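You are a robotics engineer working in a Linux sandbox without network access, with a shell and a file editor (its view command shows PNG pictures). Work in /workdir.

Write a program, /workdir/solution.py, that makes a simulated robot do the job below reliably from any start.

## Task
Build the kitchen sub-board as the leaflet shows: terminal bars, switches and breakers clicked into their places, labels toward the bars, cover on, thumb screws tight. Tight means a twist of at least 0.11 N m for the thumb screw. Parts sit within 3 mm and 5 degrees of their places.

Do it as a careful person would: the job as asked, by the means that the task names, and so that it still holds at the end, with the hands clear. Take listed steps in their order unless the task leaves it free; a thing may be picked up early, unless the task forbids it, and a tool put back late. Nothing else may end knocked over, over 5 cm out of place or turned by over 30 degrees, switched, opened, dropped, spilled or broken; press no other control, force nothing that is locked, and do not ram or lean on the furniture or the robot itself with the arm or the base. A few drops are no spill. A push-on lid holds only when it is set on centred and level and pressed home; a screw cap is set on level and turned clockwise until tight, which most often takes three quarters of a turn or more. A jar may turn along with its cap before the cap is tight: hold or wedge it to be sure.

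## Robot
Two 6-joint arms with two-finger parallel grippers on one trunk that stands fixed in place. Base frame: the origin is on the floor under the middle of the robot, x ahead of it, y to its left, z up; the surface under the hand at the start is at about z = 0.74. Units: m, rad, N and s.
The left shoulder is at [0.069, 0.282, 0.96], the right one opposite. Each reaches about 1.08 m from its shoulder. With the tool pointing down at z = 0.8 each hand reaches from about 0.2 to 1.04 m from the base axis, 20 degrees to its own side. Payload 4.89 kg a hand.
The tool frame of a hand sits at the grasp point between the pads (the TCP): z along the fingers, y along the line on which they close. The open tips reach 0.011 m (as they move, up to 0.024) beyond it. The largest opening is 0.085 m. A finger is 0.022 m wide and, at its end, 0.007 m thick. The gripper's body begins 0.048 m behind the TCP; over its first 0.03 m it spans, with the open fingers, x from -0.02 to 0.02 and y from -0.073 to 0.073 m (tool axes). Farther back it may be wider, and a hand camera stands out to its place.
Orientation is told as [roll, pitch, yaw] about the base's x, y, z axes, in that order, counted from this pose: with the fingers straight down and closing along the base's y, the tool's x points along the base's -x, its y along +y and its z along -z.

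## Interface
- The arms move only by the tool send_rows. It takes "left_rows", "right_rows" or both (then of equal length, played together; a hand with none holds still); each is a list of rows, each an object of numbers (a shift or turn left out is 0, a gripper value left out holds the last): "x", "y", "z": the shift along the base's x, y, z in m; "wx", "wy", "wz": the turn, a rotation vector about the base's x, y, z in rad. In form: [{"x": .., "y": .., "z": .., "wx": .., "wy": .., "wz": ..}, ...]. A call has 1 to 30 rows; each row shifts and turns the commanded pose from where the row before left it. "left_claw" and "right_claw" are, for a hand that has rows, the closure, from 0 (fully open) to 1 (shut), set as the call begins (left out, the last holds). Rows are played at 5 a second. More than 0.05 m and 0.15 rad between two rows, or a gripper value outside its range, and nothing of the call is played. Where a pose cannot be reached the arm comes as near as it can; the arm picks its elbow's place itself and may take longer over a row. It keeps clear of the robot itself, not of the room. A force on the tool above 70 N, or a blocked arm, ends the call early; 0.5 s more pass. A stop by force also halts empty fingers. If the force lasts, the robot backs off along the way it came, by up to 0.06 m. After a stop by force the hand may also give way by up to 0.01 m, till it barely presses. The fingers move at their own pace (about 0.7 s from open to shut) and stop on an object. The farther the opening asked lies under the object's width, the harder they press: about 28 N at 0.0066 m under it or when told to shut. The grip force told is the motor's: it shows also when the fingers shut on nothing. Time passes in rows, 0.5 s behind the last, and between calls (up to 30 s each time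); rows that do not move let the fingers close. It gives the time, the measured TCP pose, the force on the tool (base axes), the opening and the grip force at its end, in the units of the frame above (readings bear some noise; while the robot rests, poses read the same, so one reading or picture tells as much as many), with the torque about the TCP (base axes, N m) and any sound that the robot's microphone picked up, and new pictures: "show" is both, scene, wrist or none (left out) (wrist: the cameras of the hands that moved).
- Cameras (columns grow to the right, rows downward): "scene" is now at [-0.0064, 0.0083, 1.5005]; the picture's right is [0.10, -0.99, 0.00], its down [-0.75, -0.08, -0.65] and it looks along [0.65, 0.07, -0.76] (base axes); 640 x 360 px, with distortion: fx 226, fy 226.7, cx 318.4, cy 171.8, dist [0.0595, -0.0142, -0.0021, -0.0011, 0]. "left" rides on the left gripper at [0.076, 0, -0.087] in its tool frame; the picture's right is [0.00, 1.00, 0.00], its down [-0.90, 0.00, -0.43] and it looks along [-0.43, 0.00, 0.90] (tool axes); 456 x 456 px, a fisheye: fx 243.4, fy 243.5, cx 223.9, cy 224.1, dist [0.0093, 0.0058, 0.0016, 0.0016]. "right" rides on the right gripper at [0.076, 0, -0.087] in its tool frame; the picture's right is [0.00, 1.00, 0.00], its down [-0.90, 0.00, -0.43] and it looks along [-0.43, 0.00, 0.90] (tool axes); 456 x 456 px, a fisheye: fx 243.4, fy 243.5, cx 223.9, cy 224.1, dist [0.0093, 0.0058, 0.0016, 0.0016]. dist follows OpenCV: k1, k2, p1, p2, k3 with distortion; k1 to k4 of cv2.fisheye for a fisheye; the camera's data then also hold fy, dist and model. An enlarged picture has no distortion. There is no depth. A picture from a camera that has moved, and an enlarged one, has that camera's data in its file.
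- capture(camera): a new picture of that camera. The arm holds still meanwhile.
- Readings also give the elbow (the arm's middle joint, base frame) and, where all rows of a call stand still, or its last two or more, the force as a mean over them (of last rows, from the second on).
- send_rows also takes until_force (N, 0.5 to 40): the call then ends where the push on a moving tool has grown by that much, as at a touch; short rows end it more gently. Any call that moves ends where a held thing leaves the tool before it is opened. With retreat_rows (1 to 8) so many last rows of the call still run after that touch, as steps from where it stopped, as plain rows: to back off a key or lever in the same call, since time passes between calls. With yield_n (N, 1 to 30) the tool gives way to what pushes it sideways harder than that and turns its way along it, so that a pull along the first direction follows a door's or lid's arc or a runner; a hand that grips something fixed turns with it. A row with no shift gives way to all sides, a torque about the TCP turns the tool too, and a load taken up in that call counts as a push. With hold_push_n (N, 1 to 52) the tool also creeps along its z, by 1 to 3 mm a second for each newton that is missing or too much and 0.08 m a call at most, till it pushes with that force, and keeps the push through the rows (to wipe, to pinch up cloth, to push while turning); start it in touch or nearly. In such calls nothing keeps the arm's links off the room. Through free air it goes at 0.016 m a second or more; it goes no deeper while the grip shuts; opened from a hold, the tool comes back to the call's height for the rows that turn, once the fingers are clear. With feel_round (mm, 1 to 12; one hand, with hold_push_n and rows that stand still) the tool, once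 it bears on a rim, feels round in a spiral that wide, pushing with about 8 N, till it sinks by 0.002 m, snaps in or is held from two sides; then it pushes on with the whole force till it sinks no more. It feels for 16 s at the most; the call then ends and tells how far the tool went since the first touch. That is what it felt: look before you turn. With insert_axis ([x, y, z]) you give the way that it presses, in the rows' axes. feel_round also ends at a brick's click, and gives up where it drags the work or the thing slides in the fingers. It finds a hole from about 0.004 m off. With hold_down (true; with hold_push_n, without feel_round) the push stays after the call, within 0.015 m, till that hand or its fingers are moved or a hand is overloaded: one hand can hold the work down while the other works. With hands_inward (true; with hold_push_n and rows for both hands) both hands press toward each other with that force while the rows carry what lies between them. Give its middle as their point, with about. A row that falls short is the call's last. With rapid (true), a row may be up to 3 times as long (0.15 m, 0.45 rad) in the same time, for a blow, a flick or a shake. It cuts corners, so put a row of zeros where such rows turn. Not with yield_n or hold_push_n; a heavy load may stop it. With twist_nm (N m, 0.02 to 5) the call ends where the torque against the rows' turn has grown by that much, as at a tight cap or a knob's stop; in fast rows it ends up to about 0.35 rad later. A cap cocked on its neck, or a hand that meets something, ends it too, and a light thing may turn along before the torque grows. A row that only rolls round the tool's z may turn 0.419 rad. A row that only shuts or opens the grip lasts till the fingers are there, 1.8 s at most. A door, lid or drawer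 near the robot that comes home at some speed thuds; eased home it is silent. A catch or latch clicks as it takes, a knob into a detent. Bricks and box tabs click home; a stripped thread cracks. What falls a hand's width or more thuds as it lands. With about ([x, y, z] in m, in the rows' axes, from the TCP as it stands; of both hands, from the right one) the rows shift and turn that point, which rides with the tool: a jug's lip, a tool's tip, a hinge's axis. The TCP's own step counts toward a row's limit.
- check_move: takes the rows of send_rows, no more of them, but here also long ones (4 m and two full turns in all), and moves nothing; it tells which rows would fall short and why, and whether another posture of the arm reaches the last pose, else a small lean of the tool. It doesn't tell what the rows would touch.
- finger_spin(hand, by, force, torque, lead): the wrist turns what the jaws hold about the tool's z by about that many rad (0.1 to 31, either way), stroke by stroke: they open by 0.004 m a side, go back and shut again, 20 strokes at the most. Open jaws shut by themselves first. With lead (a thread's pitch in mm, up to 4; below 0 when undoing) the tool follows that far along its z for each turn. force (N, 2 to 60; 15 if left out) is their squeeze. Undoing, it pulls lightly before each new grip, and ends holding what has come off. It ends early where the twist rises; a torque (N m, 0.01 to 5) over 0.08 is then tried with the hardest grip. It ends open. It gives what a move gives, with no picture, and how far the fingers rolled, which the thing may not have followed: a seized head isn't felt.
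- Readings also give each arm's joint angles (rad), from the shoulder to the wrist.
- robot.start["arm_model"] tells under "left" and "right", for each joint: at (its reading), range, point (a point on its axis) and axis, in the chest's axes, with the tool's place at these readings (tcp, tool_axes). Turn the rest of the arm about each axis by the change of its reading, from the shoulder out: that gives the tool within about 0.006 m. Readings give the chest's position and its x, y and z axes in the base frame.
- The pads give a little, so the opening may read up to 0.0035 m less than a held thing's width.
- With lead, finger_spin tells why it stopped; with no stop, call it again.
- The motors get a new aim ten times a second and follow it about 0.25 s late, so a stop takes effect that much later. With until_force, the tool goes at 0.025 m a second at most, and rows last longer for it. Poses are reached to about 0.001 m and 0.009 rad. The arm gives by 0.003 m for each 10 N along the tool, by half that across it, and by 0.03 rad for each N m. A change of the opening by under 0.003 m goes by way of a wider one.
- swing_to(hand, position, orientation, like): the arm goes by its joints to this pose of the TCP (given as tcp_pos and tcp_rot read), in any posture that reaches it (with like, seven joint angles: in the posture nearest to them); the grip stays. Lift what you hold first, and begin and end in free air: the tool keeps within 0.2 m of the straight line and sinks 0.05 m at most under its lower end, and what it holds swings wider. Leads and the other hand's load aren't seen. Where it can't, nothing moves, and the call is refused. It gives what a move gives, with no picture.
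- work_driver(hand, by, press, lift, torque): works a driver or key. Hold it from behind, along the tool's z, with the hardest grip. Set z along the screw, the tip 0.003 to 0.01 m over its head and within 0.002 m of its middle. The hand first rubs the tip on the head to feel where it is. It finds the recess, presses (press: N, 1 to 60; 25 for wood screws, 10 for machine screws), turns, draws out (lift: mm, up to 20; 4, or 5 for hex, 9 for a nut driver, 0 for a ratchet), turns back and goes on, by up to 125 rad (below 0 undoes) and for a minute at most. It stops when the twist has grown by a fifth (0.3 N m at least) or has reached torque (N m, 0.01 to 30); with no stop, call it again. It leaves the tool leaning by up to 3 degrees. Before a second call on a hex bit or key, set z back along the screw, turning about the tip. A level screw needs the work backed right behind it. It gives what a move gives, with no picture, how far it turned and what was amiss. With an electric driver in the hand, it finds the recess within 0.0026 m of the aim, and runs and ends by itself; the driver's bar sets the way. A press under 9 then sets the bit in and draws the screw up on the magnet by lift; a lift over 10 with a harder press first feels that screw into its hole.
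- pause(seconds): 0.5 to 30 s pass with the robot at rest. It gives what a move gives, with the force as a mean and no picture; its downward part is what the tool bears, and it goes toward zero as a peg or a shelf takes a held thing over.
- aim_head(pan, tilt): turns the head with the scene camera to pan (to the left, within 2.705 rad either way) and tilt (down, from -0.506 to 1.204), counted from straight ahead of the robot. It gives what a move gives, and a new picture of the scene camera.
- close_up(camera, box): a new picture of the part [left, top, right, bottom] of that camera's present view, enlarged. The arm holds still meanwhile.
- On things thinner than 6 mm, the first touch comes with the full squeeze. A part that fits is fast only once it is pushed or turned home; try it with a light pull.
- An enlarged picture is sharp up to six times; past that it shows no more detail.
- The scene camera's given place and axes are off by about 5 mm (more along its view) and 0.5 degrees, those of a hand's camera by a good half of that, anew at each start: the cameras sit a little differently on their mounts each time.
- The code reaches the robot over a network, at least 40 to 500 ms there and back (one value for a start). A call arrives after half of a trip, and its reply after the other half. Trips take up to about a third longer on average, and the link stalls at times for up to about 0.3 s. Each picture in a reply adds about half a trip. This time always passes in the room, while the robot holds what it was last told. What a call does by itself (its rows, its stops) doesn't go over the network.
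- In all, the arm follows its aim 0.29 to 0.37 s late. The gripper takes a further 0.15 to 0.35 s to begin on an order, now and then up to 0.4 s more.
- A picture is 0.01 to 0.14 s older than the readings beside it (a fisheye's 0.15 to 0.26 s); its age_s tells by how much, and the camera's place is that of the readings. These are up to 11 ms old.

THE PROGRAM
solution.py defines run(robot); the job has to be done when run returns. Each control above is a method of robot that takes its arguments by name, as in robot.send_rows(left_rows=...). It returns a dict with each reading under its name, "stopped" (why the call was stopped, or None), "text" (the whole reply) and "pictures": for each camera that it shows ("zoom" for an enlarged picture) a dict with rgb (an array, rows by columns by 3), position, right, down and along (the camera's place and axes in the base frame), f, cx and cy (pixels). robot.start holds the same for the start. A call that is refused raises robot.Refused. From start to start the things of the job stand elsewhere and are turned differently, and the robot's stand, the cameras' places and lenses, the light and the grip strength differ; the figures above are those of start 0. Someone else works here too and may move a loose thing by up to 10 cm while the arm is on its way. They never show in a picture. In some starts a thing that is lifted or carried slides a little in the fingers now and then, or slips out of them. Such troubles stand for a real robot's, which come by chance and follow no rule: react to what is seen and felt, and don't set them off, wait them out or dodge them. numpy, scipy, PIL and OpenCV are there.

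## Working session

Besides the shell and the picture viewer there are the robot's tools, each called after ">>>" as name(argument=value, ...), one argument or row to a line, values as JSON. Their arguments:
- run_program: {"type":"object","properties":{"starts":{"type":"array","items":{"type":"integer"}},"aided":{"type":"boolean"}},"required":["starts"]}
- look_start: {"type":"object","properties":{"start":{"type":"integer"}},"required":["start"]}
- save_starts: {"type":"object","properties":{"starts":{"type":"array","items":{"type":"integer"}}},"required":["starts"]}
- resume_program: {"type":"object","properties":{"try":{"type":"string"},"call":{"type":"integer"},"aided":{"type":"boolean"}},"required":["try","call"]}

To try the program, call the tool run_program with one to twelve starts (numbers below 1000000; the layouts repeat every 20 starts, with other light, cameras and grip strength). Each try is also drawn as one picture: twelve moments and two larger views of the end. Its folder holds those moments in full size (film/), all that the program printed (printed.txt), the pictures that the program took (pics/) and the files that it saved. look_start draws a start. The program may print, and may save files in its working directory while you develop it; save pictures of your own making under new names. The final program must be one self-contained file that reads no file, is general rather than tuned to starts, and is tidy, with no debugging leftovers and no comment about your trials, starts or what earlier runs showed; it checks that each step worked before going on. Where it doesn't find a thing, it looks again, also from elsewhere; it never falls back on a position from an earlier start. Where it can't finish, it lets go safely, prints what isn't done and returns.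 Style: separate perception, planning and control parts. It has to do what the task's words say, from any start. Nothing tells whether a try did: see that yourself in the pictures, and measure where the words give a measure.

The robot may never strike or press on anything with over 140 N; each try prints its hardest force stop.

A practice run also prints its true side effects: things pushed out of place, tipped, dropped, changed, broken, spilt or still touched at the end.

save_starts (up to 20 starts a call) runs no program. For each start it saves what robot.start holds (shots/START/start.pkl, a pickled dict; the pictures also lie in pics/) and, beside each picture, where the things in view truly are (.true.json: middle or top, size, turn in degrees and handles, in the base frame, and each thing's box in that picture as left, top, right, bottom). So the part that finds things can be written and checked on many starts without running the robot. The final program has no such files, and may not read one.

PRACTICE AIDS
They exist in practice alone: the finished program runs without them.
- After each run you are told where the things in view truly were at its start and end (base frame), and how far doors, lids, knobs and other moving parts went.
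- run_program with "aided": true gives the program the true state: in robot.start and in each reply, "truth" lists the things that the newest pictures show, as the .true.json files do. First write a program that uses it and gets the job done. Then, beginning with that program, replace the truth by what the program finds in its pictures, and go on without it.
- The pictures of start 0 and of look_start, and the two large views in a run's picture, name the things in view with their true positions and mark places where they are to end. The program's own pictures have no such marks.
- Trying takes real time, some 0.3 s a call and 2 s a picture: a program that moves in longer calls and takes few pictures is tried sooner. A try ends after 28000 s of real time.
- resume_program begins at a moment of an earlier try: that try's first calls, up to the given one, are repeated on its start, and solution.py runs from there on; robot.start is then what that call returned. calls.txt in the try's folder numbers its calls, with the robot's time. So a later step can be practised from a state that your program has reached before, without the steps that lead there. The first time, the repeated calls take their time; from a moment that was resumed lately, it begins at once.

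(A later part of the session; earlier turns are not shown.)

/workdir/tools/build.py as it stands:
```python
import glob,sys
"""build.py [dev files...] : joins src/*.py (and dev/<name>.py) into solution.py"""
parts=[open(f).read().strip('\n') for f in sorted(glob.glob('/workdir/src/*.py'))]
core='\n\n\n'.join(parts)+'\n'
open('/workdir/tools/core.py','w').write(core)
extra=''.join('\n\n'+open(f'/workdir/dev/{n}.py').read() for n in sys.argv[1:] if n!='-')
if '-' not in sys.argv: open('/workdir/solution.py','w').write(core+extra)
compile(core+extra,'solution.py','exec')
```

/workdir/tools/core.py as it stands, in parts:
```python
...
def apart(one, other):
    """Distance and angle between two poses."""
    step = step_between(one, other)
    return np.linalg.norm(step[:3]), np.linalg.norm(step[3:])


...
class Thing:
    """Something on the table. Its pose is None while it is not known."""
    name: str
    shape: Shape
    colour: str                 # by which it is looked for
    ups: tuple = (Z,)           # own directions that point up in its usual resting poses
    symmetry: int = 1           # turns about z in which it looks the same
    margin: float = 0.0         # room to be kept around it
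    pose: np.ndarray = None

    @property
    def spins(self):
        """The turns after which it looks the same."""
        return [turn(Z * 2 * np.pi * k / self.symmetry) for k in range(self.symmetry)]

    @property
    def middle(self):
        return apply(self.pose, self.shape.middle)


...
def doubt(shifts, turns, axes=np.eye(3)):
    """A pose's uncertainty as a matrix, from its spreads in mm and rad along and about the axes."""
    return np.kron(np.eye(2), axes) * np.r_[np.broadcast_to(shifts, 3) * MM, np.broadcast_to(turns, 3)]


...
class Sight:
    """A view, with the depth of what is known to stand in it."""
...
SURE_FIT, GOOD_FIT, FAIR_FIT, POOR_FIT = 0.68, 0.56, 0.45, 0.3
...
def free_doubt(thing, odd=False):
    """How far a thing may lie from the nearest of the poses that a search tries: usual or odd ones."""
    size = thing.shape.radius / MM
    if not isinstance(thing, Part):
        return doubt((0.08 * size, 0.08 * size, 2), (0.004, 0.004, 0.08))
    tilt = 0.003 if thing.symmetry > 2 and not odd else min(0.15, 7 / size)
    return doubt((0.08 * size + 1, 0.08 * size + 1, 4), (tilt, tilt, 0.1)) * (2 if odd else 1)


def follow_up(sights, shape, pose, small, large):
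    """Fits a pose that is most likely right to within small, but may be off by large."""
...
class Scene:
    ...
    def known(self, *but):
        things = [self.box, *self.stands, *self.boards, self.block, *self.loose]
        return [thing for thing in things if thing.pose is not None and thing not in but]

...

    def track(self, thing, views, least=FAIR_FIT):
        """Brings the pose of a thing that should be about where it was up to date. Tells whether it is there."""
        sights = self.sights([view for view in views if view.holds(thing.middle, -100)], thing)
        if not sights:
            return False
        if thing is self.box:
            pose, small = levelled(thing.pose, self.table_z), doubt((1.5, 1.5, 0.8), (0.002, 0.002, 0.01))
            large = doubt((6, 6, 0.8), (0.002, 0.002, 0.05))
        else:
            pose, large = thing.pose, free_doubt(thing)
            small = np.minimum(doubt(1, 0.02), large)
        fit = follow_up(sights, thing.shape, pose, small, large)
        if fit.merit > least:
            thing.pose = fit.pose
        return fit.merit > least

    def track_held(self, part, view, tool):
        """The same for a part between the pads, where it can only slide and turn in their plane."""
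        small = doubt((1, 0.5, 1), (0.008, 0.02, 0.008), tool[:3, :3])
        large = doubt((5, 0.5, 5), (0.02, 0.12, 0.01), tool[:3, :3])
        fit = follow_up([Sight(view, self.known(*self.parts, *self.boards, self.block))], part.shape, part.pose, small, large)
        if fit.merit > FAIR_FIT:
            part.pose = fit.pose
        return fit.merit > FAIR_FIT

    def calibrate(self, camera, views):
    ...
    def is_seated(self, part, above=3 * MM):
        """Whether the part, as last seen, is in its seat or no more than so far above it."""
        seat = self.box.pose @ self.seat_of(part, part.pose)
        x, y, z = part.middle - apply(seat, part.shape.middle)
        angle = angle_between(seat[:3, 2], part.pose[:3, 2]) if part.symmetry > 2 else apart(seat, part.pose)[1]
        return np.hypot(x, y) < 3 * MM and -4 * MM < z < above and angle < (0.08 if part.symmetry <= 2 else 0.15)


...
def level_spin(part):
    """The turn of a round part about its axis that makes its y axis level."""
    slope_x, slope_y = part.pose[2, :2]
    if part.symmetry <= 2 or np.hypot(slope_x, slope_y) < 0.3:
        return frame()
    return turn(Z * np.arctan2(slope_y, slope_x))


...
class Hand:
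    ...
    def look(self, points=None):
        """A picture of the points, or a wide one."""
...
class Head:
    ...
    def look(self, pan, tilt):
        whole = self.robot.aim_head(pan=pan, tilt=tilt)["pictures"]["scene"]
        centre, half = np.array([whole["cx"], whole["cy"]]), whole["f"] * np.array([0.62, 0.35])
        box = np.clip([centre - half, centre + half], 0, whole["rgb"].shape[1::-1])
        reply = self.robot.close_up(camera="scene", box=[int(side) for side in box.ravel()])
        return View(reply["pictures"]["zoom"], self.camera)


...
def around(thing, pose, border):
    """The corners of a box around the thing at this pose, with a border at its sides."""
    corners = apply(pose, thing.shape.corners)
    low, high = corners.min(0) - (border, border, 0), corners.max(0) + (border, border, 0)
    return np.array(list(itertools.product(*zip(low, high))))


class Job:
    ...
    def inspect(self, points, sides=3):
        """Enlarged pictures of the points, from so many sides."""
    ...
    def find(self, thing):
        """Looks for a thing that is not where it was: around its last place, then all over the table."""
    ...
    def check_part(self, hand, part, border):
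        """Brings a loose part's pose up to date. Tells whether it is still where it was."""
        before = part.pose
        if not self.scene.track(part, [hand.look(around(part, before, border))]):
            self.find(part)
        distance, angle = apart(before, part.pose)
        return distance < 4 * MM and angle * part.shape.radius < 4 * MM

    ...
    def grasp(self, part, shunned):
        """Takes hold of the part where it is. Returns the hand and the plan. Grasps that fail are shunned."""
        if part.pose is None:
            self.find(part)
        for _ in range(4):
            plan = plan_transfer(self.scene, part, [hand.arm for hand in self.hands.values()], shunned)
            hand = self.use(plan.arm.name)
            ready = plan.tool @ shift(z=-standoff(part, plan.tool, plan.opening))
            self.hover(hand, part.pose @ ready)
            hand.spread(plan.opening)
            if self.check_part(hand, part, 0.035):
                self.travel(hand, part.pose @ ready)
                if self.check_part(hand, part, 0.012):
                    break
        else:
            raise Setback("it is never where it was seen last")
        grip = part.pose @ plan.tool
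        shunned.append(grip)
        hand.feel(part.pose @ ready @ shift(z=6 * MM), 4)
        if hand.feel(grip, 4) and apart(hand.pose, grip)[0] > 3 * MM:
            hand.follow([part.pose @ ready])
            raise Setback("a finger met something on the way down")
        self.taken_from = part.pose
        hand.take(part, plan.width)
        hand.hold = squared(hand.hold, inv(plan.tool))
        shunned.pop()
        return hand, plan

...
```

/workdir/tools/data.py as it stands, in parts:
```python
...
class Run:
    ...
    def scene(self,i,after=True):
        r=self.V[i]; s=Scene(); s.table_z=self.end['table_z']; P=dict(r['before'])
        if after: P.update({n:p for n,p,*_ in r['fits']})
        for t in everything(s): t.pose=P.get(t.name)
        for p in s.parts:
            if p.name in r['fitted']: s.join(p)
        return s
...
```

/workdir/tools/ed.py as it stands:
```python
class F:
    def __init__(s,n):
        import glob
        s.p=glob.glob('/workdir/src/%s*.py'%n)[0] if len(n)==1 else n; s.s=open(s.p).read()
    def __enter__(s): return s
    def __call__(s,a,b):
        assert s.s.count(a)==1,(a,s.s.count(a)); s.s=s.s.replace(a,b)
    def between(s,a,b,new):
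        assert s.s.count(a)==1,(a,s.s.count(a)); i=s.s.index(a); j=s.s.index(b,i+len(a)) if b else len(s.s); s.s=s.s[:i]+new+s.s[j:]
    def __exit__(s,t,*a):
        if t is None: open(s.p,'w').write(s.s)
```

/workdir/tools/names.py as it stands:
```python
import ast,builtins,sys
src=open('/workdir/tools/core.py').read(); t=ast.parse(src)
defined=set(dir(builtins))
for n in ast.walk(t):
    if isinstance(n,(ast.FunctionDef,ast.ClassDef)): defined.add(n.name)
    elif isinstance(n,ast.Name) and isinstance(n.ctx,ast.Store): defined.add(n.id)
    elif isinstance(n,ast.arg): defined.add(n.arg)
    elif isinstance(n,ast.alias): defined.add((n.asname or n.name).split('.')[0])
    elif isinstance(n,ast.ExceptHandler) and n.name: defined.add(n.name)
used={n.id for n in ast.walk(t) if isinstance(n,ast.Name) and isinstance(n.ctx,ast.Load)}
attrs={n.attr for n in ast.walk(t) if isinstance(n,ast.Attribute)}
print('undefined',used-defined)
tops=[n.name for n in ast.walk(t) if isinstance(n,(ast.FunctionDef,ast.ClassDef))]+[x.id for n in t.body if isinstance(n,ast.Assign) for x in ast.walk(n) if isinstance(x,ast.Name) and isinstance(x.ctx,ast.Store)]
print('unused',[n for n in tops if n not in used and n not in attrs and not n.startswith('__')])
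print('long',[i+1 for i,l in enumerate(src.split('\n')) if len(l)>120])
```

```bash
cd /workdir && grep -h "held" runs/014_start205/log.txt runs/016_start205/log.txt runs/015_start205/log.txt runs/01[12]_start131/log.txt | python3 -c "
import sys,re
for l in sys.stdin:
    v=[float(x) for x in re.findall(r'-?\d+\.?\d*',l.split('[',1)[1])]
    if max(map(abs,v[:3]))>2.5 or 'False' in l: print(l.rstrip())
"; grep -h '!!' runs/014_start205/log.txt runs/016_start205/log.txt | head -20; head -30 tab.txt | cut -c1-200
```

```text
178   503   held False [0.0 0.0 0.0] [0 -0 -0]
180   506   held True [-0.0 -0.0 4.8] [-1 -3 -1]
259   702   held True [-25.4 -0.1 -4.7] [3 -349 -11]
263   710   held True [4.6 0.1 3.0] [-0 27 2]
267   717   held True [15.3 0.1 0.3] [-6 200 7]
271   724   held True [-3.7 0.3 0.4] [-5 -14 2]
274   730   held True [8.7 -0.3 1.3] [7 124 0]
337   891   held True [0.4 -0.1 17.7] [5 1 1]
383   997   held True [-25.0 0.1 -5.1] [1 -349 -12]
387  1004   held True [4.8 1.0 11.4] [-24 145 -7]
391  1011   held False [0.0 0.0 0.0] [0 0 0]
393  1014   held True [17.0 -0.9 -4.6] [24 155 7]
464  1184   held True [4.6 0.7 -0.9] [-12 92 -0]
473  1196   held True [4.9 0.5 -1.5] [-11 101 1]
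488  1216   held True [4.3 0.1 -1.3] [-0 94 -2]
190   517   held True [2.6 0.1 8.3] [-2 57 -2]
241   631     r 24 {} [711.5 -282.6 931.6] F [0 0 -1] Tz 0.01 w0.3 g16 8: the held thing left the tool; the com
278   727     r 24 {} [722.6 -296.1 930.1] F [0 -1 0] Tz -0.01 w0.0 g15 7: the held thing left the tool; the com
316   824   held True [2.3 0.1 13.9] [0 16 -1]
331   849   held True [-0.1 -0.0 -10.9] [2 5 1]
486  1114   held True [2.7 0.2 -0.4] [-3 66 4]
660  1452     r 4 {} [460.5 -15.8 861.4] F [-0 0 1] Tz -0.02 w0.0 g16 1: the held thing left the tool; the com
 66   270     l 18 {'until_force': 4} [636.4 17.2 854.9] F [-1 0 1] Tz 0.03 w0.1 g22 stopped in row 10 (left hand): the held thing left the tool; the comma
230   931   held True [-6.3 -0.2 7.0] [-8 -98 -1]
378  1206   held True [-2.5 -0.8 2.6] [-21 -12 -10]
403  1252     r 11 {} [565.4 -59.0 932.7] F [-1 -0 -0] Tz -0.02 w0.1 g20 stopped in row 11 (right hand): the held thing left the tool; the comm thud
437  1337   held True [-0.0 -0.1 4.5] [-18 56 -9]
178   503 !! check_load it does not sit in the fingers as it should
272   724 !! insert it does not go into its seat
391  1011 !! check_load it does not sit in the fingers as it should
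489  1216 !! insert it does not go into its seat
491  1220 !! set_down there is no place to set it down
493  1223 !! set_down there is no place to set it down
495  1226 !! set_down there is no place to set it down
497  1228 !! set_down there is no place to set it down
498  1228 !! set_down there is no place to set it down
499  1228 !! set_down there is no place to set it down
500  1228 !! set_down there is no place to set it down
501  1228 !! set_down there is no place to set it down
344     0 !! route there is no free way
344     0 !! route there is no free way
344     0 !! route there is no free way
344     0 !! route there is no free way
344     0 !! route there is no free way
344     0 !! route there is no free way
344     0 !! route there is no free way
344     0 !! route there is no free way
== 0 [0.5929, 0.3211, 1.0602] [0.6195, -0.2331, 1.0873] [0.105, 0.86]
  back box     0.681 0.075 0.775 | 96.0 0 0.74 0.811 
  cover        0.54 0.423 0.775 | 5.0 3 0.74 0.809 
  red main swi 0.721 -0.328 0.787 | 98.0 0 0.749 0.825 
  grey trip sw 0.887 -0.251 0.76 | 98.0 90 0.74 0.78 
  purple hob b 0.591 -0.219 0.787 | -92.0 0 0.749 0.825 
  blue termina 0.863 0.373 0.752 | 20.0 0 0.74 0.765 
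  green termin 0.825 0.558 0.752 | 63.0 0 0.74 0.765 
  thumb screw  0.804 0.474 0.763 | -64.0 0 0.749 0.777 
  thumb screw  0.795 0.437 0.763 | -86.0 0 0.749 0.777 
  parts board  0.675 0.375 0.753 | -90.0 0 0.74 0.767 
  parts board  0.661 -0.222 0.744 | -92.0 0 0.74 0.749 
== 1 [0.6416, 0.3082, 0.9959] [0.5235, -0.2, 1.0649] [0.086, 0.874]
  back box     0.609 0.065 0.775 | 26.0 0 0.74 0.811 
  cover        0.546 0.36 0.776 | 97.0 5 0.74 0.813 
  red main swi 0.686 -0.41 0.778 | 122.0 0 0.74 0.816 
  grey trip sw 0.77 -0.419 0.758 | -101.0 90 0.74 0.775 
  purple hob b 0.605 -0.235 0.787 | -90.0 0 0.749 0.825 
  blue termina 0.932 0.499 0.752 | -31.0 0 0.74 0.765 
  green termin 0.681 0.548 0.752 | 125.0 0 0.74 0.765 
  thumb screw  0.874 0.421 0.754 | -20.0 0 0.74 0.768 
  thumb screw  0.735 0.324 0.763 | 46.0 0 0.749 0.777 
  parts board  0.675 0.375 0.753 | -90.0 0 0.74 0.767 
  parts board  0.675 -0.235 0.744 | -90.0 0 0.74 0.749 
  leaflet      0.97 0.079 0.873 | -87.0 0 0.74 1.005 
== 2 [0.5925, 0.2824, 1.0692] [0.602, -0.1798, 1.0162] [0.119, 0.922]
  back box     0.528 0.126 0.775 | -164.0 0 0.74 0.811 
  cover        0.567 0.425 0.776 | -90.0 0 0.749 0.804 
  red main swi 0.602 -0.35 0.783 | 133.0 9 0.739 0.827 
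  grey trip sw 0.396 -0.226 0.758 | 22.0 90 0.74 0.775 Traceback (most recent call last):
  File "<string>", line 4, in <module>
    v=[float(x) for x in re.findall(r'-?\d+\.?\d*',l.split('[',1)[1])]
                                                   ~~~~~~~~~~~~~~^^^
IndexError: list index out of range
```

```bash
cd /workdir && export OMP_NUM_THREADS=1 OPENBLAS_NUM_THREADS=1 && PYTHONPATH=tools python - <<'E'
from ed import F
with F('b') as r:
    r('''    @property
    def middle(self):''','''    @property
    def is_round(self):
        return self.symmetry > 2

    @property
    def middle(self):''')
with F('d') as r:
    r("0.003 if thing.symmetry > 2 and not odd","0.003 if thing.is_round and not odd")
    r("def track(self, thing, views, least=FAIR_FIT):","def track(self, thing, views, least=FAIR_FIT, keep_height=False):")
    r("            small = np.minimum(doubt(1, 0.02), large)\n","            large[2, 2] *= 0.03 if keep_height else 1\n            small = np.minimum(doubt(1, 0.02), large)\n")
    r.between("    def track_held(self","        if fit.merit > FAIR_FIT:\n            part.pose",'''    def track_held(self, part, view, tool):
        """The same for a part between the pads, where it can only slide and turn in their plane.
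        A picture of a round one tells too little for that, so it is taken to slide along the fingers."""
        axes, sideways = tool[:3, :3], 0.15 if part.is_round else 1
        small = doubt((sideways, 0.5, 1), (0.008, 0.02 * sideways, 0.008), axes)
        large = doubt((5 * sideways ** 2, 0.5, 5), (0.02, 0.12 * sideways, 0.01), axes)
        sight = Sight(view, self.known(*self.parts, *self.boards, self.block))
        fit = follow_up([sight], part.shape, part.pose, small, large)
''')
    r("if part.symmetry > 2 else apart(seat, part.pose)[1]","if part.is_round else apart(seat, part.pose)[1]")
    r("(0.08 if part.symmetry <= 2 else 0.15)","(0.15 if part.is_round else 0.08)")
with F('e') as r:
    r("if part.symmetry <= 2 or np","if not part.is_round or np")
with F('g') as r:
    r("[hand.look(around(part, before, border))]):","[hand.look(around(part, before, border))], keep_height=part.is_round):")
    r('''        if part.pose is None:
            self.find(part)
        for _ in range(4):''','''        if part.pose is None:
            self.find(part)
        if part.is_round and not self.scene.track(part, self.inspect(around(part, part.pose, 0.02)), GOOD_FIT):
            self.find(part)
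        for _ in range(4):''')
E
python tools/build.py log && python tools/names.py | tail -12
```

```text
undefined set()
unused ['run']
long [597, 1290, 1734, 1854]
```

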